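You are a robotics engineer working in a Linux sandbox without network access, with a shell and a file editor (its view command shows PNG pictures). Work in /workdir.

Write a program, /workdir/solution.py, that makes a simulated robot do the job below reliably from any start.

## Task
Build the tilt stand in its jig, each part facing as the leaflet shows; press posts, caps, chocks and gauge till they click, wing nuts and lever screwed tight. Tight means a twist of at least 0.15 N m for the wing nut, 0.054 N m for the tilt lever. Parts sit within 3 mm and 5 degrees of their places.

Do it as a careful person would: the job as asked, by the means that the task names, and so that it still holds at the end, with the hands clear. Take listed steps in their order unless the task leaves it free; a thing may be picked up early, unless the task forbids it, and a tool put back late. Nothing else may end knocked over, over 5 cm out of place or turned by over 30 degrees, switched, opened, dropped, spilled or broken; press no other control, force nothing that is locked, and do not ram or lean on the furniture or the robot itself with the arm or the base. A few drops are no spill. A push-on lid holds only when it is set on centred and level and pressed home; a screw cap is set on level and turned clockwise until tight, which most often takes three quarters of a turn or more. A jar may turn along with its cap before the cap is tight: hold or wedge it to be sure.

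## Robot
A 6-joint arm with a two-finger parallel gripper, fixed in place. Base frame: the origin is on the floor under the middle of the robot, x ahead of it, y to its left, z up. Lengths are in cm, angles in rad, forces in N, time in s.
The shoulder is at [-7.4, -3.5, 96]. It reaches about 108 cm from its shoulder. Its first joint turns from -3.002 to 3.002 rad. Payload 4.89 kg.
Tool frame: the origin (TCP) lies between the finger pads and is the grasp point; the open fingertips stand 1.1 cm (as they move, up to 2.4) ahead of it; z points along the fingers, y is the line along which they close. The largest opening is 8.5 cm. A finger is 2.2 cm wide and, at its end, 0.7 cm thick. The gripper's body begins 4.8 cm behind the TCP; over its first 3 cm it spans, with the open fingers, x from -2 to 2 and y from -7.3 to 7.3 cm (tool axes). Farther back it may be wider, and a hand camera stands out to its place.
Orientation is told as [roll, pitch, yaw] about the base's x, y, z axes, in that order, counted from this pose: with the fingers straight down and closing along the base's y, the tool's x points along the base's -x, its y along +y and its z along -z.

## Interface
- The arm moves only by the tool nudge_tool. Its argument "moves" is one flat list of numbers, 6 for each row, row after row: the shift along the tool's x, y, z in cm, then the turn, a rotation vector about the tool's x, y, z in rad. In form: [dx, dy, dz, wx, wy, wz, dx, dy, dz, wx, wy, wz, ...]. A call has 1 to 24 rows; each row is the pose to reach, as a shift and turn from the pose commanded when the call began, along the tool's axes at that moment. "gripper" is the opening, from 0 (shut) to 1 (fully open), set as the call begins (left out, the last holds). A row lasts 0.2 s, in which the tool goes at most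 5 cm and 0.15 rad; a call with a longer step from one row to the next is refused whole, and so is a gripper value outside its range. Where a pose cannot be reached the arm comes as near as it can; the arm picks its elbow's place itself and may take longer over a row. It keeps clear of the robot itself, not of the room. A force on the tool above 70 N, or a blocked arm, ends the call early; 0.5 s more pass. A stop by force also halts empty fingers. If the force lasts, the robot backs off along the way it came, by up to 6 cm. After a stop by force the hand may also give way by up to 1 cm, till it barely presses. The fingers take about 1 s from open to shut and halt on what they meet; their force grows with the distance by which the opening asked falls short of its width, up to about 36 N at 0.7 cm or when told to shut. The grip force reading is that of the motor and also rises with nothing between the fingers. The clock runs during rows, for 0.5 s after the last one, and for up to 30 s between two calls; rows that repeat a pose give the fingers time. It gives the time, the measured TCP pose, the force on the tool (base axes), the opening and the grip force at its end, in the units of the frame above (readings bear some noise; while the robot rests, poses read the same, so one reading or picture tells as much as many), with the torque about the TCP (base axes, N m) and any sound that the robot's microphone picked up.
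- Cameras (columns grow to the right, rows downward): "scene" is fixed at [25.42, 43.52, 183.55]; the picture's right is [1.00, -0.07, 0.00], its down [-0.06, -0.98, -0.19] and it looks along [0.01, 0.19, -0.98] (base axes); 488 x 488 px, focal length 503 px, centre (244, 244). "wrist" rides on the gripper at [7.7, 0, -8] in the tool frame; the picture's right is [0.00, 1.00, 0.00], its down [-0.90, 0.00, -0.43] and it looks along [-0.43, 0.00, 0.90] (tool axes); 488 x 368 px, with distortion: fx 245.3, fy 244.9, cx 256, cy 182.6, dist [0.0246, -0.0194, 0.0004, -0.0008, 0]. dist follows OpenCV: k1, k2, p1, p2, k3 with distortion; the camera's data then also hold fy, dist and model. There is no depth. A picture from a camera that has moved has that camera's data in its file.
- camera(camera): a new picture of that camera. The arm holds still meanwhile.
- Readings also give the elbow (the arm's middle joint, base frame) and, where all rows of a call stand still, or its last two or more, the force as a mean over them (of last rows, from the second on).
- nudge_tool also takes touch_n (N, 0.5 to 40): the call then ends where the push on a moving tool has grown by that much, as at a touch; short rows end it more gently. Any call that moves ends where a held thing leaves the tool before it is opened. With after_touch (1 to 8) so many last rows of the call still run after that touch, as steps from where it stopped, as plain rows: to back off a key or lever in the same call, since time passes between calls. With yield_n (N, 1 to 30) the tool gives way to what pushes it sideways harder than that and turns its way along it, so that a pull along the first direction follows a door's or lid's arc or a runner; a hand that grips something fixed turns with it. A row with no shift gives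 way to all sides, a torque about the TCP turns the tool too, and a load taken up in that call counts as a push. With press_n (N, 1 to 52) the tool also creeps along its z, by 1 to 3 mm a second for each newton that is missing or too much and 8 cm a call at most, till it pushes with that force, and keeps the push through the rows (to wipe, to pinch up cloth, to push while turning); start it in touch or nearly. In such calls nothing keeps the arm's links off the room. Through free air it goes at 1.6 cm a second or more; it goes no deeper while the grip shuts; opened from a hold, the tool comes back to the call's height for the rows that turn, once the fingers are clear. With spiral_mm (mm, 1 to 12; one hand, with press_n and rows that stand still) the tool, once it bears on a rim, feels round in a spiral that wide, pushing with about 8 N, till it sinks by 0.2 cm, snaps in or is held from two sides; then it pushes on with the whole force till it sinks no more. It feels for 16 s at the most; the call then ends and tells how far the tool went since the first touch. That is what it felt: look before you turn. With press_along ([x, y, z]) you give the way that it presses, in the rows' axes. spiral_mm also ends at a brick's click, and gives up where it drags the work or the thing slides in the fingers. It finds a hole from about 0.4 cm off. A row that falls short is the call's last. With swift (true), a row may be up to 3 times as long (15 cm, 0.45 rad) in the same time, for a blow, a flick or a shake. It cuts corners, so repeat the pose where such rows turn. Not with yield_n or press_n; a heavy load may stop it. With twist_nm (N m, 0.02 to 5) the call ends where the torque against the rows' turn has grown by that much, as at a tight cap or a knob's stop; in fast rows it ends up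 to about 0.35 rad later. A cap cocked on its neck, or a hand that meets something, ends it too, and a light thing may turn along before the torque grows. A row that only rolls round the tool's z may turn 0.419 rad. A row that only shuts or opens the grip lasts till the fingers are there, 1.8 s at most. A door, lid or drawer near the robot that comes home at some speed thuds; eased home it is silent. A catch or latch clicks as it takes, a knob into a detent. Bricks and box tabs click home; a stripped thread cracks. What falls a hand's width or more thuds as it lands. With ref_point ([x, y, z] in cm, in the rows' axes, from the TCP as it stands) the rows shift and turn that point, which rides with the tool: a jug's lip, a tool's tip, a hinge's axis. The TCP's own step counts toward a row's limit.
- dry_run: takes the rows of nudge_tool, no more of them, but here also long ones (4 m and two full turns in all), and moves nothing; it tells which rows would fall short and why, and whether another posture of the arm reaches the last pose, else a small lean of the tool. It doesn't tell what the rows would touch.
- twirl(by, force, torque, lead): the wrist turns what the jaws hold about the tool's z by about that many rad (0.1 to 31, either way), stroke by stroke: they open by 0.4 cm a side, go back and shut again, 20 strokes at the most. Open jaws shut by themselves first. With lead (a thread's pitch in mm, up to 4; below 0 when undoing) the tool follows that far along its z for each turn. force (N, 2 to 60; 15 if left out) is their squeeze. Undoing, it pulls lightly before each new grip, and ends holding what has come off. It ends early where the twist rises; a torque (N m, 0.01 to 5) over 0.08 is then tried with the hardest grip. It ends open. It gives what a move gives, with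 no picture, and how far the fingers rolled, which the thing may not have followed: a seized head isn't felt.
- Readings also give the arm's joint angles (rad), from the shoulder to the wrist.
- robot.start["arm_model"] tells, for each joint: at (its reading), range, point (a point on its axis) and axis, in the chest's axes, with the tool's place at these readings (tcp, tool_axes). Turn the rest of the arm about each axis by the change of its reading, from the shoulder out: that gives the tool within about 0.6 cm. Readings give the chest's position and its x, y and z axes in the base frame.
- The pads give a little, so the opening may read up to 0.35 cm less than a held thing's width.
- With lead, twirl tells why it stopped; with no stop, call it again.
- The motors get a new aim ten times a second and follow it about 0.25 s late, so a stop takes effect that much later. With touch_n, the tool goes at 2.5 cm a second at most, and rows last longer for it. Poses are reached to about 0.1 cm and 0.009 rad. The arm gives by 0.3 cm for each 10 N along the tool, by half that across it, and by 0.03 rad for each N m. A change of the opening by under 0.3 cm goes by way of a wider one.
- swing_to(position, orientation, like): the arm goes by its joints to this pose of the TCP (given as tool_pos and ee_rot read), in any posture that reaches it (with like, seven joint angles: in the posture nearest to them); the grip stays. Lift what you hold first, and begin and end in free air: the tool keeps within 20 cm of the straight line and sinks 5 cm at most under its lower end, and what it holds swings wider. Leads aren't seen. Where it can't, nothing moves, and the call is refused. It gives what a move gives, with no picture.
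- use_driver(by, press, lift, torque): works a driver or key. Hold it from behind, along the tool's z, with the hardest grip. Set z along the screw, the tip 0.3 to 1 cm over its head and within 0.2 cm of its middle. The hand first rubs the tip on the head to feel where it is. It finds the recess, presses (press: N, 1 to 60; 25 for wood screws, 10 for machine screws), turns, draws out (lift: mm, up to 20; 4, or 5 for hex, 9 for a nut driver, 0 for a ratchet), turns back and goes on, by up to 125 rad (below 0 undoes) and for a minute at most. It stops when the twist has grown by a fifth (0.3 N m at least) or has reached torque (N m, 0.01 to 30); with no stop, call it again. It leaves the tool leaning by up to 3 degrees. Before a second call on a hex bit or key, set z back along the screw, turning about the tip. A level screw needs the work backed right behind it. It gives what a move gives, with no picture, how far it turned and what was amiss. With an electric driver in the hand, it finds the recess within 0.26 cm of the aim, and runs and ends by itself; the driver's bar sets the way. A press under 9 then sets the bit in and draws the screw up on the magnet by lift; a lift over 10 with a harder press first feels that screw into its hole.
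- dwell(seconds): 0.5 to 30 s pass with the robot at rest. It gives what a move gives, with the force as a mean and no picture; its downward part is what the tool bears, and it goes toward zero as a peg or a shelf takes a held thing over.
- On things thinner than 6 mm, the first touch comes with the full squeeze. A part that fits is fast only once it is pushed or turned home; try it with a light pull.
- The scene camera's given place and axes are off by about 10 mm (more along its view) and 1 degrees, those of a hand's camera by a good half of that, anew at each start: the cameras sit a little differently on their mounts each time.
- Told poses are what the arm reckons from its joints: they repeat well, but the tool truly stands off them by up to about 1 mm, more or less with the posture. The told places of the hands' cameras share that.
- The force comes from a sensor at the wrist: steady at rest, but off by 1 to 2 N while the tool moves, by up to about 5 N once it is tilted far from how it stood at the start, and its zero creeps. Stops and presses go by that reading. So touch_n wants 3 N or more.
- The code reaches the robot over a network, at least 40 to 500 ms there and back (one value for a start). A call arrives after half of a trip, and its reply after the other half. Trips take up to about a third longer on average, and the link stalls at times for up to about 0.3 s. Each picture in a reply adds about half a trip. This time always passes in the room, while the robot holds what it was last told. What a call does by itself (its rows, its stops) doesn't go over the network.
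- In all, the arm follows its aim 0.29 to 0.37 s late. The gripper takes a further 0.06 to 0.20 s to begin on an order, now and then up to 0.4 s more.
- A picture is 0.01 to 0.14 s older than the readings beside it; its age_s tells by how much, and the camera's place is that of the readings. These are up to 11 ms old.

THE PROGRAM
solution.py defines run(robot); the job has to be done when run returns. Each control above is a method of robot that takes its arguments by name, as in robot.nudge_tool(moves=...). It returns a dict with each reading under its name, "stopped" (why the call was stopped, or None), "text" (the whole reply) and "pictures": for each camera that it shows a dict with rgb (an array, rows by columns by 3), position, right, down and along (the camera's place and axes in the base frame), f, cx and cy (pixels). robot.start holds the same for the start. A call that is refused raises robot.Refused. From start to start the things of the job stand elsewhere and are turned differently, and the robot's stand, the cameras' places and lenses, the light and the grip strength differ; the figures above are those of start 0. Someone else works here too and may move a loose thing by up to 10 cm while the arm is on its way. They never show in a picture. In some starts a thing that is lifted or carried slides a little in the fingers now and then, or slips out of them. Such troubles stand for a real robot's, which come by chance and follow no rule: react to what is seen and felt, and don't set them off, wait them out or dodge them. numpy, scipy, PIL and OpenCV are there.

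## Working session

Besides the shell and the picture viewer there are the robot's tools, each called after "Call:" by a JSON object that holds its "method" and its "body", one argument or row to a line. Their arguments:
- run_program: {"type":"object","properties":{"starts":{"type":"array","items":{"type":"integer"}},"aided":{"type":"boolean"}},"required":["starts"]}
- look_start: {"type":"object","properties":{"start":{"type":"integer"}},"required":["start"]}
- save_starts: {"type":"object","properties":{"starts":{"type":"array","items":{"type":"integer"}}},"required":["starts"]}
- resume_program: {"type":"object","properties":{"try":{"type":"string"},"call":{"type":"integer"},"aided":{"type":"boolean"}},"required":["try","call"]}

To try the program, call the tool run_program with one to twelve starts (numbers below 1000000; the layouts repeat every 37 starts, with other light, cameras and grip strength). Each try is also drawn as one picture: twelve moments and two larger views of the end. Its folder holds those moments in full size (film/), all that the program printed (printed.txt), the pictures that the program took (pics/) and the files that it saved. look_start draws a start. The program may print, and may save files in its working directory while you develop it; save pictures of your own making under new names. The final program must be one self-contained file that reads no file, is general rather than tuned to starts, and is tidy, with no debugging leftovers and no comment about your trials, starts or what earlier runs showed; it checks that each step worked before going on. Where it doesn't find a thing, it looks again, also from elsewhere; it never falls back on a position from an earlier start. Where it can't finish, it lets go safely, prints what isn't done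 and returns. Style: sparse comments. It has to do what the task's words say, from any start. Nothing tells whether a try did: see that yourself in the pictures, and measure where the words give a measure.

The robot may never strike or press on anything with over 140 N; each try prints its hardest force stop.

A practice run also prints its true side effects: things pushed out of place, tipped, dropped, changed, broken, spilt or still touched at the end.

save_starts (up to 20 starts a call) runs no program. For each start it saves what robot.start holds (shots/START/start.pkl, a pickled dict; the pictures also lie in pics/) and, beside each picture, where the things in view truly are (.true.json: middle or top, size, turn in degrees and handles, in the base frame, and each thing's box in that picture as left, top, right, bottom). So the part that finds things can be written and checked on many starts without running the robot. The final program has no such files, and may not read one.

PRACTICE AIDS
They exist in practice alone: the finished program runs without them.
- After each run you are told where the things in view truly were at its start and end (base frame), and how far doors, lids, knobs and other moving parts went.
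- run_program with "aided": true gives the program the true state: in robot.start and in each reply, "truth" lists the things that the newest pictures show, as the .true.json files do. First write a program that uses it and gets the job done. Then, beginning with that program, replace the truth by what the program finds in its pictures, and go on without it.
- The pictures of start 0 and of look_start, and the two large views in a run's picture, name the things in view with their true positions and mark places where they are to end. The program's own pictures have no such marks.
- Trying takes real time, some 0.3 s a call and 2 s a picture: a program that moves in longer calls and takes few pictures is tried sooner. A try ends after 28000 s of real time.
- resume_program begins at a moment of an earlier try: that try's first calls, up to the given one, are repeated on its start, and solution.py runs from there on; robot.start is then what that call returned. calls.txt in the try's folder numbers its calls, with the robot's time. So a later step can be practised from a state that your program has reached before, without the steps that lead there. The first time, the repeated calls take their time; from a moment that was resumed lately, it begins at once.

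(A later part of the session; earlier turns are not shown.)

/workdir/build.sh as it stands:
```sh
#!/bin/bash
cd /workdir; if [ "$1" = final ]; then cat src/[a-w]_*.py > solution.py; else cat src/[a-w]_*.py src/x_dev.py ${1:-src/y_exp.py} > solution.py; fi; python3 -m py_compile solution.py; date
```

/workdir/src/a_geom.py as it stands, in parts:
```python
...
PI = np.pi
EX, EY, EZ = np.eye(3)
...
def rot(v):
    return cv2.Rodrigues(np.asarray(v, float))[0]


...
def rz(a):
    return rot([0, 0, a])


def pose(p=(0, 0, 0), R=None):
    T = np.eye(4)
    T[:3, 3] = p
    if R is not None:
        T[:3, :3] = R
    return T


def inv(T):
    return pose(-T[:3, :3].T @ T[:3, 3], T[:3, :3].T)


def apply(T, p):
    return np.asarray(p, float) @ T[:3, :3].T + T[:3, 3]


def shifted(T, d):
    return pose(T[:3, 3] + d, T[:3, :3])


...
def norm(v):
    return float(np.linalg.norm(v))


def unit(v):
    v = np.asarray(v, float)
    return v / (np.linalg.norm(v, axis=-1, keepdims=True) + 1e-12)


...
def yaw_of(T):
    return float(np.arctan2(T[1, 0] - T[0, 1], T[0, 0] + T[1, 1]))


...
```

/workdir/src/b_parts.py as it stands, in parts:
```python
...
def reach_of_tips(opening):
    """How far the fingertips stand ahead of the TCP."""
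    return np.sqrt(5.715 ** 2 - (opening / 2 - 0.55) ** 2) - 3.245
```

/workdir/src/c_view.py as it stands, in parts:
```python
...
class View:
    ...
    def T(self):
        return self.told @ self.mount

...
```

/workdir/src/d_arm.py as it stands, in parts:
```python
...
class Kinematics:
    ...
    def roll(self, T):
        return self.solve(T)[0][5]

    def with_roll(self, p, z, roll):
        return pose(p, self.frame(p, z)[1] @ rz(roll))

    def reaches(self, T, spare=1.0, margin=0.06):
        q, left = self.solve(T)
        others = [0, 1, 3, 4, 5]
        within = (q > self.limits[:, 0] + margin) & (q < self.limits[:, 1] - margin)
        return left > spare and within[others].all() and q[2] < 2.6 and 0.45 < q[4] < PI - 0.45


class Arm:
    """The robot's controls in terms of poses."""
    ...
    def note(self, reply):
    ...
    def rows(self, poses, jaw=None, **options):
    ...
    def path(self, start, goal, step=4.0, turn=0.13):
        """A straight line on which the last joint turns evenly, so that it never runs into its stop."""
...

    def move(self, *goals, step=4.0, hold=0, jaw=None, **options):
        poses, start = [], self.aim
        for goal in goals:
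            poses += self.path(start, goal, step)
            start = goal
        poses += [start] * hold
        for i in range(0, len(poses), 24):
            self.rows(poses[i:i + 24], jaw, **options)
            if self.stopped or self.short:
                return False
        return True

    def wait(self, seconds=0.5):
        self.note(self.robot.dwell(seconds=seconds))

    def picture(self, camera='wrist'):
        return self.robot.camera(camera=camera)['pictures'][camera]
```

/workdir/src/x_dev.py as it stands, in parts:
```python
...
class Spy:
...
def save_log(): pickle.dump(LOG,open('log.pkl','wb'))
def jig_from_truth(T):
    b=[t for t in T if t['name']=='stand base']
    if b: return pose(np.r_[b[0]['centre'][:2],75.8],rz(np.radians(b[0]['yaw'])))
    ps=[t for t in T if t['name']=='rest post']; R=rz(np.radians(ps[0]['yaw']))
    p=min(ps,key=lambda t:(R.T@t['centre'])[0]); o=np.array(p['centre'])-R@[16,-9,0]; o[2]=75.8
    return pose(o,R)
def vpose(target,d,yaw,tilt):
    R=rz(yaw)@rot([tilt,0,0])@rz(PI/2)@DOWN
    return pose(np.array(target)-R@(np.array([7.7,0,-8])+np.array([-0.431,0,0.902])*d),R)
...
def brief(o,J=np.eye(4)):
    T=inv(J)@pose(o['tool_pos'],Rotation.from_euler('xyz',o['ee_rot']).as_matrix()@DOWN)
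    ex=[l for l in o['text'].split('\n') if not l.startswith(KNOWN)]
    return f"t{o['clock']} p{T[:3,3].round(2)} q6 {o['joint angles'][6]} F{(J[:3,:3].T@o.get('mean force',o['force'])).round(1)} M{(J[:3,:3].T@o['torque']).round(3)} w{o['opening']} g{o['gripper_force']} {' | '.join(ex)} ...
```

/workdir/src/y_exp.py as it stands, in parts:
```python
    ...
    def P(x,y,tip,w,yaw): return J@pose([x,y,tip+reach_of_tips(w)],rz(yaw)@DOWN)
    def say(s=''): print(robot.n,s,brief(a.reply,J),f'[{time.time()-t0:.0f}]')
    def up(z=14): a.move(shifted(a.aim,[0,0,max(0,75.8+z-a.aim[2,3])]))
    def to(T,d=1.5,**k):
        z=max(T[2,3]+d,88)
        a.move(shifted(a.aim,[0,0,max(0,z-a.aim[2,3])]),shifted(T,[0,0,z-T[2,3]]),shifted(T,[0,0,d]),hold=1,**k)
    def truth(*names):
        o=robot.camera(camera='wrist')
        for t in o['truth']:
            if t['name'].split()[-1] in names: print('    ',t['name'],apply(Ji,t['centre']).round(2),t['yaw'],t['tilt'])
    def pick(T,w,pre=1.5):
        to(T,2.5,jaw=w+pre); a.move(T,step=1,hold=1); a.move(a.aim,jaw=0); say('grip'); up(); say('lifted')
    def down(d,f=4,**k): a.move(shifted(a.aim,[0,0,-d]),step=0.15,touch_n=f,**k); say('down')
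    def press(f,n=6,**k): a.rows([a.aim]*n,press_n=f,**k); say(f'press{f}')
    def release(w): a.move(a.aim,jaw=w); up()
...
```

Call:
{"method": "run_program", "body": {
  "starts": [11],
  "aided": true
}}

```text
start 11: the program ran to its end; ended at 128 s after 72 calls; force stops 0; side effects: ts nut0 is still touched; picture: runs/008_start11/film.png
truly, at the start (base frame, cm): bearing upright middle [33.2, 50.7, 77.1], turned -84.0 degrees; thick washer middle [8.2, 56.5, 76.8], turned 0.0 degrees; bearing upright middle [11.7, 80.3, 78.9], turned -156.0 degrees; thick washer middle [8.2, 62.7, 76.8], turned 0.0 degrees; tilt platform middle [55.3, 75.4, 78.0], turned 0.0 degrees; wing nut middle [20.9, 53.8, 76.7], turned -78.0 degrees; rest post middle [50.0, 57.5, 78.5], turned 0.0 degrees; wing nut middle [3.3, 82.6, 76.7], turned -75.0 degrees; rest post middle [55.0, 57.5, 78.5], turned 0.0 degrees; bearing cap middle [10.8, 50.6, 74.7], turned 88.0 degrees; wheel chock middle [-2.9, 75.3, 74.8], turned -92.0 degrees; bearing cap middle [2.0, 55.4, 76.5], turned -139.0 degrees; wheel chock middle [27.5, 56.5, 76.6], turned 97.0 degrees; angle gauge middle [22.1, 79.3, 77.3], turned -165.0 degrees; tilt lever middle [58.9, 63.2, 79.2], turned 164.0 degrees; stand base middle [34.0, 66.5, 77.3], turned 0.0 degrees
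truly, at the end (base frame, cm): bearing upright middle [42.8, 68.1, 79.8], turned 0.0 degrees; thick washer middle [42.8, 71.8, 77.6], turned -11.0 degrees; bearing upright middle [25.2, 68.2, 79.8], turned 0.0 degrees; thick washer middle [23.4, 72.4, 76.8], turned 136.0 degrees; tilt platform middle [55.3, 75.4, 78.0], turned 0.0 degrees; wing nut middle [42.8, 71.7, 79.3], turned -113.0 degrees; rest post middle [50.0, 57.5, 78.5], turned 0.0 degrees; wing nut middle [3.3, 82.6, 76.7], turned -75.0 degrees; rest post middle [55.0, 57.5, 78.5], turned 0.0 degrees; bearing cap middle [10.8, 50.6, 74.7], turned 88.0 degrees; wheel chock middle [-2.9, 75.3, 74.8], turned -92.0 degrees; bearing cap middle [2.0, 55.4, 76.5], turned -139.0 degrees; wheel chock middle [27.5, 56.5, 76.6], turned 97.0 degrees; angle gauge middle [22.1, 79.3, 77.3], turned -165.0 degrees; tilt lever middle [58.9, 63.2, 79.2], turned 164.0 degrees; blue project board middle [34.0, 69.0, 75.8], turned 0.0 degrees
 ] 0.0 0
44 grip t90.3 p[-25.82  -3.95   2.99] q6 2.89 F[-0.1 -0.2  0.2] M[ 0.01 -0.08  0.01] w1.8 g34.8  [176]
45 lifted t91.7 p[-25.82  -3.92  13.95] q6 2.89 F[-0.2  0.1 -0.5] M[ 0.   -0.02 -0.03] w1.8 g34.8  [179]
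     thick washer [8.8 5.2 1.8] -11.0 0
     thick washer [-25.9  -3.8  12. ] 0.0 0
47 hover t94.5 p[-8.89  5.14  5.25] q6 2.7 F[-0.2  0.1  0.1] M[-0.02 -0.02  0.  ] w1.8 g34.7  [184]
     thick washer [8.8 5.2 1.8] -11.0 0
     thick washer [-9.   5.3  3.3] 0.0 0
49 down t96.0 p[-8.92  5.13  5.08] q6 2.7 F[0. 0. 0.] M[ 0.01 -0.02 -0.01] w1.8 g34.7 stopped in row 4: the force on the tool changed by as much as was asked; the commanded pose now lies on the row's line, as far along as the tool got [189]
     thick washer [8.8 5.2 1.8] -11.0 0
     thick washer [-10.7   5.8   1. ] 136.0 180
55 grip t104.8 p[-13.05 -12.77   3.65] q6 2.416 F[-0.4 -0.2 -0.2] M[ 0.03 -0.03 -0.01] w0.4 g31.0  [204]
56 lifted t106.2 p[-13.01 -12.74  14.04] q6 2.416 F[-0.3 -0.4 -0.7] M[ 0.07 -0.03 -0.01] w0.4 g31.4  [208]
     wing nut [-13.1 -12.7  11.4] -78.0 1
     wing nut [-30.7  16.1   0.9] -75.0 0
59 hover t117.0 p[8.93 5.22 6.88] q6 -2.902 F[-0.3  0.  -0.2] M[ 0.01 -0.03 -0.01] w0.4 g31.7  [233]
     wing nut [8.8 5.3 4.2] -141.0 1
     wing nut [-30.7  16.1   0.9] -75.0 0
61 down t118.9 p[8.92 5.18 6.46] q6 -2.901 F[-0.6 -0.4  0.7] M[-0.03 -0.04  0.  ] w0.4 g31.5 stopped in row 6: the force on the tool changed by as much as was asked; the commanded pose now lies on the row's line, as far along as the tool got [238]
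     wing nut [8.8 5.2 3.8] -141.0 1
     wing nut [-30.7  16.1   0.9] -75.0 0
63 turn t120.7 p[8.88 5.18 6.2 ] q6 -1.744 F[-2.1 -2.6  0.5] M[-0.05  0.    0.03] w0.4 g31.2  [245]
     wing nut [8.8 5.2 3.5] 153.0 0
     wing nut [-30.7  16.1   0.9] -75.0 0
65 turn t122.5 p[8.87 5.17 6.17] q6 -0.578 F[-2.8 -3.5  4.5] M[-0.08  0.04  0.02] w0.4 g31.6  [250]
     wing nut [8.8 5.2 3.5] 86.0 0
     wing nut [-30.7  16.1   0.9] -75.0 0
67 turn t124.3 p[8.87 5.18 6.16] q6 0.578 F[-3.4 -3.7  3.7] M[-0.06 -0.03  0.02] w0.4 g31.6  [255]
     wing nut [8.8 5.2 3.5] 20.0 0
     wing nut [-30.7  16.1   0.9] -75.0 0
69 turn t126.0 p[8.87 5.19 6.13] q6 1.737 F[-0.7 -1.2  4.2] M[-0.04  0.02  0.01] w0.4 g31.3  [261]
     wing nut [8.8 5.2 3.5] -46.0 0
     wing nut [-30.7  16.1   0.9] -75.0 0
71 turn t127.8 p[8.89 5.18 6.11] q6 2.901 F[-0.6 -1.1  4.3] M[-0.04  0.01  0.01] w0.4 g31.4  [268]
     wing nut [8.8 5.2 3.5] -113.0 0
     wing nut [-30.7  16.1   0.9] -75.0 0
```

```bash
cd /workdir; head -c 5000 runs/008*/printed.txt
```

```text
4 grip t11.6 p[ -2.43 -15.88   4.02] q6 -2.382 F[-0.1 -0.3  0.5] M[0.01 0.   0.  ] w1.4 g35.0  [15]
5 lifted t12.9 p[ -2.45 -15.93  14.  ] q6 -2.382 F[-0.2  0.3 -0.5] M[-0.03 -0.03 -0.01] w1.4 g34.8  [18]
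     bearing upright [ -0.8 -15.7  11.3] -84.0 0
     bearing upright [-22.3  13.8   3.1] -156.0 0
8 hover t22.9 p[8.78 0.02 8.95] q6 2.459 F[-0.2  0.1  0.2] M[-0.02 -0.02  0.01] w1.4 g34.6  [41]
     bearing upright [8.7 1.7 6.3] 0.0 0
     bearing upright [-22.3  13.8   3.1] -156.0 0
10 down t24.6 p[8.79 0.01 8.76] q6 2.457 F[-0.5  0.5  1.2] M[ 0.01 -0.1   0.  ] w1.4 g35.2 stopped in row 5: the force on the tool changed by as much as was asked; the commanded pose now lies on the row's line, as far along as the tool got [46]
11 press12 t29.8 p[ 8.79 -0.19  6.68] q6 2.468 F[-0.2 -0.8  6.6] M[0.   0.04 0.  ] w1.4 g35.1 the tool went since the first touch: [0.01, -0.22, -2.04] | stopped in row 6: it sank and bears again, or is held from two sides; the commanded pose is now the measured one [62]
12 press10 t31.8 p[ 8.8  -0.18  6.67] q6 2.468 F[-0.8 -1.4  8.8] M[-0.08  0.13  0.02] w1.4 g34.9  [69]
     bearing upright [8.8 1.6 4. ] 0.0 0
     bearing upright [-22.3  13.8   3.1] -156.0 0
19 grip t45.8 p[-22.96  15.32   5.32] q6 -0.646 F[-0.2 -0.2 -0. ] M[ 0.03 -0.02  0.01] w1.4 g34.3  [85]
20 lifted t47.1 p[-22.96  15.29  13.53] q6 -0.646 F[-0.4 -0.2 -0.6] M[ 0.04 -0.07 -0.01] w1.4 g34.9  [88]
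     bearing upright [8.8 1.6 4. ] 0.0 0
     bearing upright [-22.3  13.8  11.3] -156.0 0
23 hover t55.1 p[-8.86  0.07  8.49] q6 2.662 F[-0.4  0.  -0.2] M[ 0.   -0.06  0.  ] w1.4 g34.9  [103]
     bearing upright [8.8 1.6 4. ] 0.0 0
     bearing upright [-8.9  1.8  6.3] 0.0 0
25 down t56.9 p[-8.86  0.09  8.28] q6 2.67 F[0.1 0.1 1. ] M[ 0.06 -0.03 -0.01] w1.4 g34.8 stopped in row 4: the force on the tool changed by as much as was asked; the commanded pose now lies on the row's line, as far along as the tool got [108]
26 press12 t62.4 p[-8.78 -0.18  6.24] q6 2.669 F[-0.5 -0.2  6.6] M[ 0.04 -0.03  0.  ] w1.4 g35.1 the tool went since the first touch: [0.08, -0.24, -2.02] | stopped in row 6: it sank and bears again, or is held from two sides; the commanded pose is now the measured one [125]
27 press10 t64.4 p[-8.77 -0.17  6.23] q6 2.669 F[-0.9 -1.6  8.4] M[-0.05 -0.01  0.01] w1.4 g35.3  [132]
     bearing upright [8.8 1.6 4. ] 0.0 0
     bearing upright [-8.8  1.5  4. ] 0.0 0
33 grip t73.4 p[-25.83 -10.01   2.55] q6 2.869 F[0.1 0.3 0.4] M[-0.04  0.02  0.  ] w1.8 g35.4  [146]
34 lifted t74.8 p[-25.81 -10.01  13.55] q6 2.869 F[-0.2  0.   0. ] M[ 0.01 -0.02 -0.01] w1.8 g35.1  [149]
     thick washer [-25.9 -10.   12. ] 0.0 0
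     thick washer [-25.8  -3.8   1. ] 0.0 0
36 hover t78.5 p[8.91 5.16 4.86] q6 2.503 F[0.  0.2 0.2] M[-0.02  0.01  0.01] w1.8 g34.2  [156]
     thick washer [8.8 5.2 3.4] 0.0 0
     thick washer [-25.8  -3.8   1. ] 0.0 0
38 down t80.5 p[8.9  5.19 4.53] q6 2.503 F[-0.6 -0.2  0.4] M[-0.02 -0.05  0.  ] w1.8 g34.7 stopped in row 6: the force on the tool changed by as much as was asked; the commanded pose now lies on the row's line, as far along as the tool got [162]
     thick washer [8.8 5.2 1.8] -11.0 0
     thick washer [-25.8  -3.8   1. ] 0.0 0
44 grip t90.3 p[-25.82  -3.95   2.99] q6 2.89 F[-0.1 -0.2  0.2] M[ 0.01 -0.08  0.01] w1.8 g34.8  [176]
45 lifted t91.7 p[-25.82  -3.92  13.95] q6 2.89 F[-0.2  0.1 -0.5] M[ 0.   -0.02 -0.03] w1.8 g34.8  [179]
     thick washer [8.8 5.2 1.8] -11.0 0
     thick washer [-25.9  -3.8  12. ] 0.0 0
47 hover t94.5 p[-8.89  5.14  5.25] q6 2.7 F[-0.2  0.1  0.1] M[-0.02 -0.02  0.  ] w1.8 g34.7  [184]
     thick washer [8.8 5.2 1.8] -11.0 0
     thick washer [-9.   5.3  3.3] 0.0 0
49 down t96.0 p[-8.92  5.13  5.08] q6 2.7 F[0. 0. 0.] M[ 0.01 -0.02 -0.01] w1.8 g34.7 stopped in row 4: the force on the tool changed by as much as was asked; the commanded pose now lies on the row's line, as far along as the tool got [189]
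     thick washer [8.8 5.2 1.8] -11.0 0
     thick washer [-10.7   5.8   1. ] 136.0 180
55 grip t104.8 p[-13.05 -12.77   3.65] q6 2.416 F[-0.4 -0.2 -0.2] M[ 0.03 -0.03 -0.01] w0.4 g31.0  [204]
56 lifted t106.2 p[-13.01 -12.74  14.04] q6 2.416 F[-0.3 -0.4 -0.7] M[ 0.07 -0.03 -0.01] w0.4 g31.4  [208]
     wing nut [-13.1 -12.7  11.4] -78.0 1
     wing nut [-30.7  16.1   0.9] -75.0 0
59 hover t117.0 p[8.93 5.22 6.88] q6 -2.902 F[-0.3  0.  -0.2] M[ 0.01 -0.03 -0.01] w0.4 g31.7  [233]
     wing nut [8.8 5.3 4.2] -141.0 1
     wing nut [-30.7  16.1   0.9] -75.0 0
61 down t118.9 p[8.92 5.18 6.46] q6 -2.901 F[-0.6 -0.4  0.7] M[-0.03 -0.04  0.  ] w0.4 g31.5 stopped in row 6: the force on the tool changed by as much as was asked; the commanded pose now lies on the row's line, as far along as the tool got [238]
     wing nut [8.8 5.2 3.8] -141.0 1
     wing nut [-30.7  16.1   0.9] -75.0 0
63 turn t120.7 p[8.88 5.18 6.2 ] q6 -1.744 F[-2.1 -2.6  0.5] M[-0.05  0.    0.03] w0.4 g31.2  [245]
     wing nut [8.8 5.2 3.5] 153.0 0
     wing nut [-30.7  16.1   0.9] -75.0 0
65 turn t122.
```

```bash
cd /workdir; cat > src/m1.txt <<'E'
        a.note(robot.twirl(by=9,force=20,torque=0.17,lead=1.25)); a.aim=a.T; say('twirl'); truth('nut')
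        a.note(robot.twirl(by=9,force=20,torque=0.17,lead=1.25)); a.aim=a.T; say('twirl'); truth('nut')
    finally: save_log()
E
cat src/m_common.txt src/m1.txt > src/y_exp.py; ./build.sh
```

```text
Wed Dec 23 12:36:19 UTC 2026
```

Call:
{"method": "resume_program", "body": {
  "try": "runs/008_start11",
  "call": 71,
  "aided": true
}}

```text
start 11: the program ran to its end; ended at 221 s after 4 calls; force stops 0; side effects: none; picture: runs/009_start11/film.png
truly, at the start (base frame, cm): bearing upright middle [33.2, 50.7, 77.1], turned -84.0 degrees; thick washer middle [8.2, 56.5, 76.8], turned 0.0 degrees; bearing upright middle [11.7, 80.3, 78.9], turned -156.0 degrees; thick washer middle [8.2, 62.7, 76.8], turned 0.0 degrees; tilt platform middle [55.3, 75.4, 78.0], turned 0.0 degrees; wing nut middle [20.9, 53.8, 76.7], turned -78.0 degrees; rest post middle [50.0, 57.5, 78.5], turned 0.0 degrees; wing nut middle [3.3, 82.6, 76.7], turned -75.0 degrees; rest post middle [55.0, 57.5, 78.5], turned 0.0 degrees; bearing cap middle [10.8, 50.6, 74.7], turned 88.0 degrees; wheel chock middle [-2.9, 75.3, 74.8], turned -92.0 degrees; bearing cap middle [2.0, 55.4, 76.5], turned -139.0 degrees; wheel chock middle [27.5, 56.5, 76.6], turned 97.0 degrees; angle gauge middle [22.1, 79.3, 77.3], turned -165.0 degrees; tilt lever middle [58.9, 63.2, 79.2], turned 164.0 degrees; stand base middle [34.0, 66.5, 77.3], turned 0.0 degrees
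truly, at the end (base frame, cm): bearing upright middle [42.8, 68.1, 79.8], turned -1.0 degrees; thick washer middle [42.8, 71.7, 77.6], turned -11.0 degrees; bearing upright middle [25.2, 68.2, 79.8], turned 0.0 degrees; thick washer middle [23.4, 72.4, 76.8], turned 136.0 degrees; tilt platform middle [55.3, 75.4, 78.0], turned 0.0 degrees; wing nut middle [42.8, 71.7, 79.3], turned -64.0 degrees; rest post middle [50.0, 57.5, 78.5], turned 0.0 degrees; wing nut middle [3.3, 82.6, 76.7], turned -75.0 degrees; bearing cap middle [10.8, 50.6, 74.7], turned 88.0 degrees; wheel chock middle [-2.9, 75.3, 74.8], turned -92.0 degrees; bearing cap middle [2.0, 55.4, 76.5], turned -139.0 degrees; wheel chock middle [27.5, 56.5, 76.6], turned 97.0 degrees; angle gauge middle [22.1, 79.3, 77.3], turned -165.0 degrees; blue project board middle [34.0, 69.0, 75.8], turned 0.0 degrees; stand base middle [34.0, 66.5, 77.3], turned 0.0 degrees; tilt stand leaflet middle [27.3, 98.2, 87.3], turned -1.0 degrees
1 twirl t174.0 p[8.89 5.16 6.08] q6 2.48 F[-0.2 -0.1 -0.2] M[ 0.   -0.01  0.  ] w1.27 g0.0 fingers rolled: 9.006 | strokes: 4 [101]
     wing nut [8.8 5.2 3.5] -89.0 0
     wing nut [-30.7  16.1   0.9] -75.0 0
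3 twirl t220.7 p[8.83 5.15 6.03] q6 2.053 F[-0.1  0.4  0.2] M[-0.03 -0.02  0.01] w1.27 g0.1 fingers rolled: 9.006 | strokes: 4 [195]
     wing nut [8.8 5.2 3.5] -64.0 0
     wing nut [-30.7  16.1   0.9] -75.0 0
```

```bash
cd /workdir; cat > src/m1.txt <<'E'
        ax=a.T[:3,3].copy(); ax[:2]=apply(J,[8.85,5.2,0])[:2]
        def W(z,q): return a.kin.with_roll(np.r_[ax[:2],z],-EZ,q)
        z=a.T[2,3]
        for k in range(9):
            a.rows([W(z,2.9),W(z+1.2,2.9)]+[W(z+1.2,q) for q in np.linspace(2.9,-2.9,16)[1:]]+[W(z,-2.9)]*2,jaw=2.4)
            a.rows([a.aim],jaw=0); say('regrip')
            a.rows([W(z-0.12*(i+1)/20,q) for i,q in enumerate(np.linspace(-2.9,2.9,21)[1:])],twist_nm=0.1); say('turn')
            z-=0.125
            if k%2 or a.stopped: truth('nut')
            if a.stopped: break
        a.wait(0.5); say('rest')
        for k in range(4):
            if a.kin.roll(a.aim)>2.8: break
            a.rows([a.aim@pose(R=rz(0.03*i)) for i in (1,2,3,3,3)]); say('tighten')
            if abs(a.torque[2])>0.25: break
        truth('nut'); release(2.4)
        for x,sx in ((16,1),(21,-1)):
            pick(P(x,-9,3.6,1.3,PI/2),1.3)
            to(P(sx*4.53,-5.2,2.1+3.6,1.3,PI/2),0); say('hover'); truth('post')
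            down(1.6)
            if a.T[2,3]-75.8-reach_of_tips(1.3)-3.6>1.55: press(10,spiral_mm=3)
            for f in ((10,20,30) if sx>0 else (30,)): press(f,5)
            truth('post'); release(2.6)
        pick(P(20.5,10.6+4.9,1.4+0.95,0.6,0),0.6); truth('platform'); a.wait(1); say('hold')
        to(P(0,4.9,5.8+1.6+0.95,0.6,0),0); say('hover'); truth('platform')
        down(1.8); truth('platform'); a.move(a.aim,jaw=2.0); say('open'); up(); truth('platform')
    finally: save_log()
E
cat src/m_common.txt src/m1.txt > src/y_exp.py; ./build.sh
```

```text
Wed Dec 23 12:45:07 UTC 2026
```

Call:
{"method": "resume_program", "body": {
  "try": "runs/008_start11",
  "call": 71,
  "aided": true
}}

```text
start 11: the program ran to its end; ended at 269 s after 67 calls; force stops 0; side effects: none; picture: runs/010_start11/film.png
truly, at the start (base frame, cm): bearing upright middle [33.2, 50.7, 77.1], turned -84.0 degrees; thick washer middle [8.2, 56.5, 76.8], turned 0.0 degrees; bearing upright middle [11.7, 80.3, 78.9], turned -156.0 degrees; thick washer middle [8.2, 62.7, 76.8], turned 0.0 degrees; tilt platform middle [55.3, 75.4, 78.0], turned 0.0 degrees; wing nut middle [20.9, 53.8, 76.7], turned -78.0 degrees; rest post middle [50.0, 57.5, 78.5], turned 0.0 degrees; wing nut middle [3.3, 82.6, 76.7], turned -75.0 degrees; rest post middle [55.0, 57.5, 78.5], turned 0.0 degrees; bearing cap middle [10.8, 50.6, 74.7], turned 88.0 degrees; wheel chock middle [-2.9, 75.3, 74.8], turned -92.0 degrees; bearing cap middle [2.0, 55.4, 76.5], turned -139.0 degrees; wheel chock middle [27.5, 56.5, 76.6], turned 97.0 degrees; angle gauge middle [22.1, 79.3, 77.3], turned -165.0 degrees; tilt lever middle [58.9, 63.2, 79.2], turned 164.0 degrees;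 stand base middle [34.0, 66.5, 77.3], turned 0.0 degrees
truly, at the end (base frame, cm): bearing upright middle [42.8, 68.1, 79.8], turned 0.0 degrees; thick washer middle [42.8, 71.8, 77.6], turned -11.0 degrees; bearing upright middle [25.2, 68.2, 79.8], turned 0.0 degrees; thick washer middle [23.3, 72.4, 76.8], turned 136.0 degrees; tilt platform middle [55.3, 75.4, 78.0], turned 0.0 degrees; wing nut middle [42.8, 71.7, 78.7], turned 168.0 degrees; rest post middle [39.2, 60.8, 79.4], turned -1.0 degrees; wing nut middle [3.3, 82.6, 76.7], turned -75.0 degrees; rest post middle [29.5, 61.3, 79.4], turned 0.0 degrees; bearing cap middle [10.8, 50.6, 74.7], turned 88.0 degrees; wheel chock middle [-2.9, 75.3, 74.8], turned -92.0 degrees; bearing cap middle [2.0, 55.4, 76.5], turned -139.0 degrees; wheel chock middle [27.5, 56.5, 76.6], turned 97.0 degrees; angle gauge middle [22.1, 79.3, 77.3], turned -165.0 degrees; stand base middle [34.0, 66.5, 77.3], turned 0.0 degrees; blue project board middle [34.0, 69.0, 75.8], turned 0.0 degrees
anded pose now lies on the row's line, as far along as the tool got [213]
37 press10 t224.9 p[ 5.22 -5.52  6.91] q6 -0.726 F[-0.4 -0.7  7.5] M[ 0.05 -0.03 -0.01] w1.27 g34.6 the tool went since the first touch: [0.35, -0.19, -0.99] | stopped in row 6: it sank and bears again, or is held from two sides; the commanded pose is now the measured one [237]
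38 press10 t226.7 p[ 5.24 -5.5   6.9 ] q6 -0.726 F[-1.1 -1.7  8.8] M[-0.07  0.1   0.  ] w1.27 g34.8  [242]
39 press20 t228.5 p[ 5.29 -5.45  6.88] q6 -0.726 F[-2.4 -3.3 18.4] M[-0.2   0.13  0.  ] w1.27 g34.5  [247]
40 press30 t230.3 p[ 5.28 -5.35  6.77] q6 -0.728 F[-3.  -2.1 27.1] M[-0.13  0.11  0.  ] w1.27 g34.8  [253]
     rest post [ 5.3 -5.6  3.6] -1.0 2
     rest post [21.  -9.   2.7] 0.0 0
46 grip t239.3 p[20.95 -9.23  4.71] q6 -0.883 F[ 1.6 -0.1  0.7] M[ 0.02 -0.11 -0.01] w1.27 g34.5  [268]
47 lifted t240.5 p[20.91 -9.13 12.6 ] q6 -0.883 F[ 0.1 -0.3 -0.5] M[ 0.03  0.   -0.01] w1.27 g34.0  [272]
48 hover t243.5 p[-4.63 -5.43  6.78] q6 -0.569 F[-0.4 -0.1  0.3] M[ 0.   -0.07 -0.01] w1.27 g34.4  [277]
     rest post [ 5.3 -5.7  3.6] -1.0 0
     rest post [-4.7 -5.2  4.8] 0.0 0
50 down t245.4 p[-4.51 -5.35  6.36] q6 -0.569 F[ 1.1  0.6 -0.5] M[ 0.    0.   -0.02] w1.27 g34.6 stopped in row 6: the force on the tool changed by as much as was asked; the commanded pose now lies on the row's line, as far along as the tool got [282]
51 press30 t247.2 p[-4.49 -5.34  5.58] q6 -0.569 F[ 0.7 -1.8 15.8] M[-0.08  0.08 -0.02] w1.27 g35.1 heard: snap [289]
     rest post [ 5.2 -5.7  3.6] -1.0 0
     rest post [-4.5 -5.2  3.6] 0.0 0
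57 grip t257.1 p[17.53 12.96 10.17] q6 0.737 F[-0.1 -0.   0.5] M[ 0.01 -0.02  0.  ] w0.0 g28.5  [301]
58 lifted t258.1 p[17.43 12.84 12.09] q6 0.735 F[-0.2  0.   0.4] M[ 0.   -0.02 -0.01] w0.0 g28.0 out of reach, approached as far as the arm can: row 1 (row 1: joint 3 at its end (1 is at the shoulder); short by 2.0 cm and 0.0 rad) [303]
     tilt platform [21.3  8.9  2.2] 0.0 0
60 hold t259.9 p[17.42 12.83 12.06] q6 0.737 F[-0.2 -0.2  0.2] M[ 0.03 -0.02 -0.01] w0.0 g28.5  [305]
61 hover t262.5 p[ 0.04  4.86 10.82] q6 1.025 F[-0.2  0.   0.5] M[ 0.01 -0.02 -0.01] w0.0 g28.3  [308]
     tilt platform [21.3  8.9  2.2] 0.0 0
63 down t265.9 p[0.05 4.86 8.96] q6 1.025 F[-0.2 -0.2  0.3] M[ 0.04 -0.03 -0.01] w0.0 g28.1  [313]
     tilt platform [21.3  8.9  2.2] 0.0 0
65 open t267.4 p[0.06 4.86 8.95] q6 1.025 F[-0.  -0.1  0.3] M[ 0.04 -0.01 -0.01] w2.01 g0.0  [315]
     tilt platform [21.3  8.9  2.2] 0.0 0
```

```bash
cd /workdir; grep -v -e '-30.7' runs/010*/printed.txt | sed 's/the commanded pose.*\[/[/' | head -42
```

```text
2 regrip t134.4 p[8.88 5.21 5.98] q6 -2.899 F[ 1.  -1.6  0.2] M[-0.01 -0.02 -0.02] w0.4 g31.0  [12]
3 turn t139.2 p[8.87 5.2  5.87] q6 2.894 F[ 1.  -3.7  1.9] M[ 0.02 -0.05  0.02] w0.4 g31.7  [30]
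5 regrip t146.2 p[8.88 5.2  5.81] q6 -2.902 F[ 0.4 -1.8  0.1] M[-0.07 -0.02 -0.03] w0.4 g31.3  [43]
6 turn t151.1 p[8.86 5.18 5.72] q6 2.901 F[ 1.4 -3.2  0.1] M[-0.03  0.    0.03] w0.4 g31.1  [63]
     wing nut [8.8 5.2 3.3] -113.0 0
9 regrip t157.8 p[8.89 5.22 5.73] q6 -2.906 F[ 0.9 -1.6  0. ] M[-0.02 -0.04 -0.02] w0.4 g31.5  [77]
10 turn t162.6 p[8.92 5.24 5.64] q6 2.894 F[ 0.2 -0.6  2.6] M[ 0.   -0.06  0.01] w0.4 g31.0  [92]
12 regrip t169.2 p[8.9  5.21 5.56] q6 -2.899 F[ 1.2 -1.4  0.3] M[-0.07 -0.02 -0.02] w0.4 g31.7  [100]
13 turn t174.2 p[8.86 5.22 5.47] q6 2.901 F[ 1.2 -3.4  0. ] M[ 0.01 -0.02  0.02] w0.4 g31.5  [118]
     wing nut [8.8 5.2 3.1] -113.0 0
16 regrip t181.0 p[8.87 5.2  5.48] q6 -2.906 F[ 0.8 -0.6  0.4] M[-0.03 -0.01 -0.03] w0.4 g31.4  [129]
17 turn t185.8 p[8.89 5.2  5.39] q6 2.897 F[ 1.6 -3.9  0.3] M[ 0.03 -0.05  0.03] w0.4 g31.4  [145]
19 regrip t193.2 p[8.87 5.2  5.33] q6 -2.901 F[ 0.6 -1.6 -0.2] M[-0.11 -0.07 -0.02] w0.4 g31.2  [155]
20 turn t194.6 p[8.87 5.2  5.32] q6 -2.311 F[ 0.6 -1.2  0.2] M[ 0.14  0.04 -0.08] w0.4 g31.0 stopped in row 4: the torque grew by the amount asked; [159]
     wing nut [8.8 5.2 2.9] -173.0 0
22 rest t195.9 p[8.87 5.2  5.33] q6 -2.342 F[-0.1  0.   0.4] M[-0.01 -0.03 -0.04] w0.4 g31.3  [164]
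23 tighten t197.7 p[8.87 5.19 5.32] q6 -2.255 F[-0.3  0.4 -0. ] M[-0.04 -0.04  0.08] w0.4 g31.7  [170]
24 tighten t199.5 p[8.87 5.19 5.32] q6 -2.168 F[-0.  -0.2 -0. ] M[0.01 0.01 0.12] w0.4 g31.2  [175]
25 tighten t201.3 p[8.87 5.18 5.32] q6 -2.08 F[ 0.  -0.3  0.4] M[0.02 0.01 0.15] w0.4 g31.4  [180]
26 tighten t203.1 p[8.87 5.16 5.32] q6 -1.988 F[-0.1 -0.5  0.2] M[-0.02  0.02  0.19] w0.4 g31.2  [186]
     wing nut [8.8 5.2 2.9] 168.0 0
32 grip t212.9 p[16.27 -8.73  6.06] q6 -0.878 F[-2.2  0.   0.9] M[-0.02  0.25 -0.01] w1.33 g34.9  [200]
33 lifted t214.1 p[16.42 -8.78 13.95] q6 -0.878 F[ 0.3 -0.6 -0.4] M[ 0.1   0.05 -0.02] w1.27 g35.1  [203]
34 hover t216.5 p[ 4.83 -5.36  8.14] q6 -0.723 F[ 0.  -0.3  0. ] M[ 0.06  0.   -0.02] w1.27 g34.8  [208]
     rest post [ 4.8 -5.6  4.8] -1.0 1
     rest post [21.  -9.   2.7] 0.0 0
36 down t218.2 p[ 4.84 -5.34  7.89] q6 -0.723 F[0.2 0.1 1. ] M[0.04 0.01 0.01] w1.27 g34.5 stopped in row 4: the force on the tool changed by as much as was asked; [213]
37 press10 t224.9 p[ 5.22 -5.52  6.91] q6 -0.726 F[-0.4 -0.7  7.5] M[ 0.05 -0.03 -0.01] w1.27 g34.6 the tool went since the first touch: [0.35, -0.19, -0.99] | stopped in row 6: it sank and bears again, or is held from two sides; [237]
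38 press10 t226.7 p[ 5.24 -5.5   6.9 ] q6 -0.726 F[-1.1 -1.7  8.8] M[-0.07  0.1   0.  ] w1.27 g34.8  [242]
39 press20 t228.5 p[ 5.29 -5.45  6.88] q6 -0.726 F[-2.4 -3.3 18.4] M[-0.2   0.13  0.  ] w1.27 g34.5  [247]
40 press30 t230.3 p[ 5.28 -5.35  6.77] q6 -0.728 F[-3.  -2.1 27.1] M[-0.13  0.11  0.  ] w1.27 g34.8  [253]
     rest post [ 5.3 -5.6  3.6] -1.0 2
     rest post [21.  -9.   2.7] 0.0 0
46 grip t239.3 p[20.95 -9.23  4.71] q6 -0.883 F[ 1.6 -0.1  0.7] M[ 0.02 -0.11 -0.01] w1.27 g34.5  [268]
47 lifted t240.5 p[20.91 -9.13 12.6 ] q6 -0.883 F[ 0.1 -0.3 -0.5] M[ 0.03  0.   -0.01] w1.27 g34.0  [272]
48 hover t243.5 p[-4.63 -5.43  6.78] q6 -0.569 F[-0.4 -0.1  0.3] M[ 0.   -0.07 -0.01] w1.27 g34.4  [277]
     rest post [ 5.3 -5.7  3.6] -1.0 0
     rest post [-4.7 -5.2  4.8] 0.0 0
50 down t245.4 p[-4.51 -5.35  6.36] q6 -0.569 F[ 1.1  0.6 -0.5] M[ 0.    0.   -0.02] w1.27 g34.6 stopped in row 6: the force on the tool changed by as much as was asked; [282]
51 press30 t247.2 p[-4.49 -5.34  5.58] q6 -0.569 F[ 0.7 -1.8 15.8] M[-0.08  0.08 -0.02] w1.27 g35.1 heard: snap [289]
     rest post [ 5.2 -5.7  3.6] -1.0 0
     rest post [-4.5 -5.2  3.6] 0.0 0
```

```bash
cd /workdir; python3 - <<'E'
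s=open('/workdir/src/d_arm.py').read()
s=s.replace('''    def move(self, *goals, step=4.0, hold=0, jaw=None, **options):
        poses, start = [], self.aim
        for goal in goals:
            poses += self.path(start, goal, step)
            start = goal
''','''    def move(self, *goals, step=4.0, hold=0, jaw=None, fast=False, **options):
        poses, start = [], self.aim
        for goal in goals:
            poses += self.path(start, goal, 8.0, 0.32) if fast else self.path(start, goal, step)
            start = goal
        if fast:
            options['swift'] = True
''')
open('/workdir/src/d_arm.py','w').write(s)
E
cat > src/y_data.py <<'E'
def run(robot):
    robot=Spy(robot); a=Arm(robot); t0=time.time(); print('wall',time.strftime('%X'))
    tr=robot.start['truth']; J=jig_from_truth(tr); ya=yaw_of(J)
    def lean(T,c):
        out=unit(np.r_[c[:2]-a.kin.origin[:2],0]); ax=np.cross(out,EZ)
        for l in np.arange(0,1.0,0.05):
            U=pose(c,rot(ax*l))@pose(-c)@T
            if a.kin.reaches(U,0.8): return U
    def look(tag,c,d,yaw,tilt,via=True):
        T=lean(vpose(c,d,yaw,tilt),c)
        if T is None: print('skip',tag,c,yaw); return
        T[2,3]=max(T[2,3],85.2)
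        if not a.move(T,hold=1,fast=True): print('stop',brief(a.reply))
        if norm((a.T-a.aim)[:3,3])>0.12: a.aim=a.T
        robot.tag=tag; a.picture()
    a.move(shifted(a.aim,[0,0,2]),jaw=8.5)
    for t,d,y,tl in (([0,1,0],42,0,-0.25),([22,0,0],30,0,0.1),([4,0,0],25,1.5,0.0),([-4,0,0],25,-1.5,0.3),([-24,8,0],30,-0.9,-0.2),([-26,-3,0],28,0.3,-0.45),([-4,-2,0],26,0,0.4)):
        look('survey',apply(J,t),d,ya+y,tl)
    robot.tag='scene'; o=robot.camera(camera='scene')
    things={(t['name'],tuple(t['centre'])):t for t in tr+o['truth']}
    rng=np.random.default_rng(int(abs(a.T[0,3])*1000)); seen=set()
    todo=[]
    for t in things.values():
        n=t['name'].split()[-1]
        if n in ('base','board','leaflet','post','washer'): continue
        if t['tilt']>0 or (n=='nut' and t['centre'][2]<75.5) or (n in('gauge','cap','nut','platform') and n not in seen): todo.append(t); seen.add(n)
    for t in sorted(todo,key=lambda t:apply(inv(J),t['centre'])[0]):
        n=t['name'].split()[-1]; c=np.array(t['centre']); az=np.arctan2(c[1],c[0]-6)-PI/2
        Y=[1.7,-0.3,-2.3] if n!='platform' else [-0.3,-1.5]
        if a.kin.roll(a.aim)>0: Y=Y[::-1]
        for y in Y: look(json.dumps(t),c,{'platform':26,'upright':21,'lever':20}.get(n,18),az+y,0.25)
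    print('done',time.strftime('%X'),time.time()-t0)
    save_log()
import json
E
./build.sh src/y_data.py
```

```text
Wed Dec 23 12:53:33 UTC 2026
```

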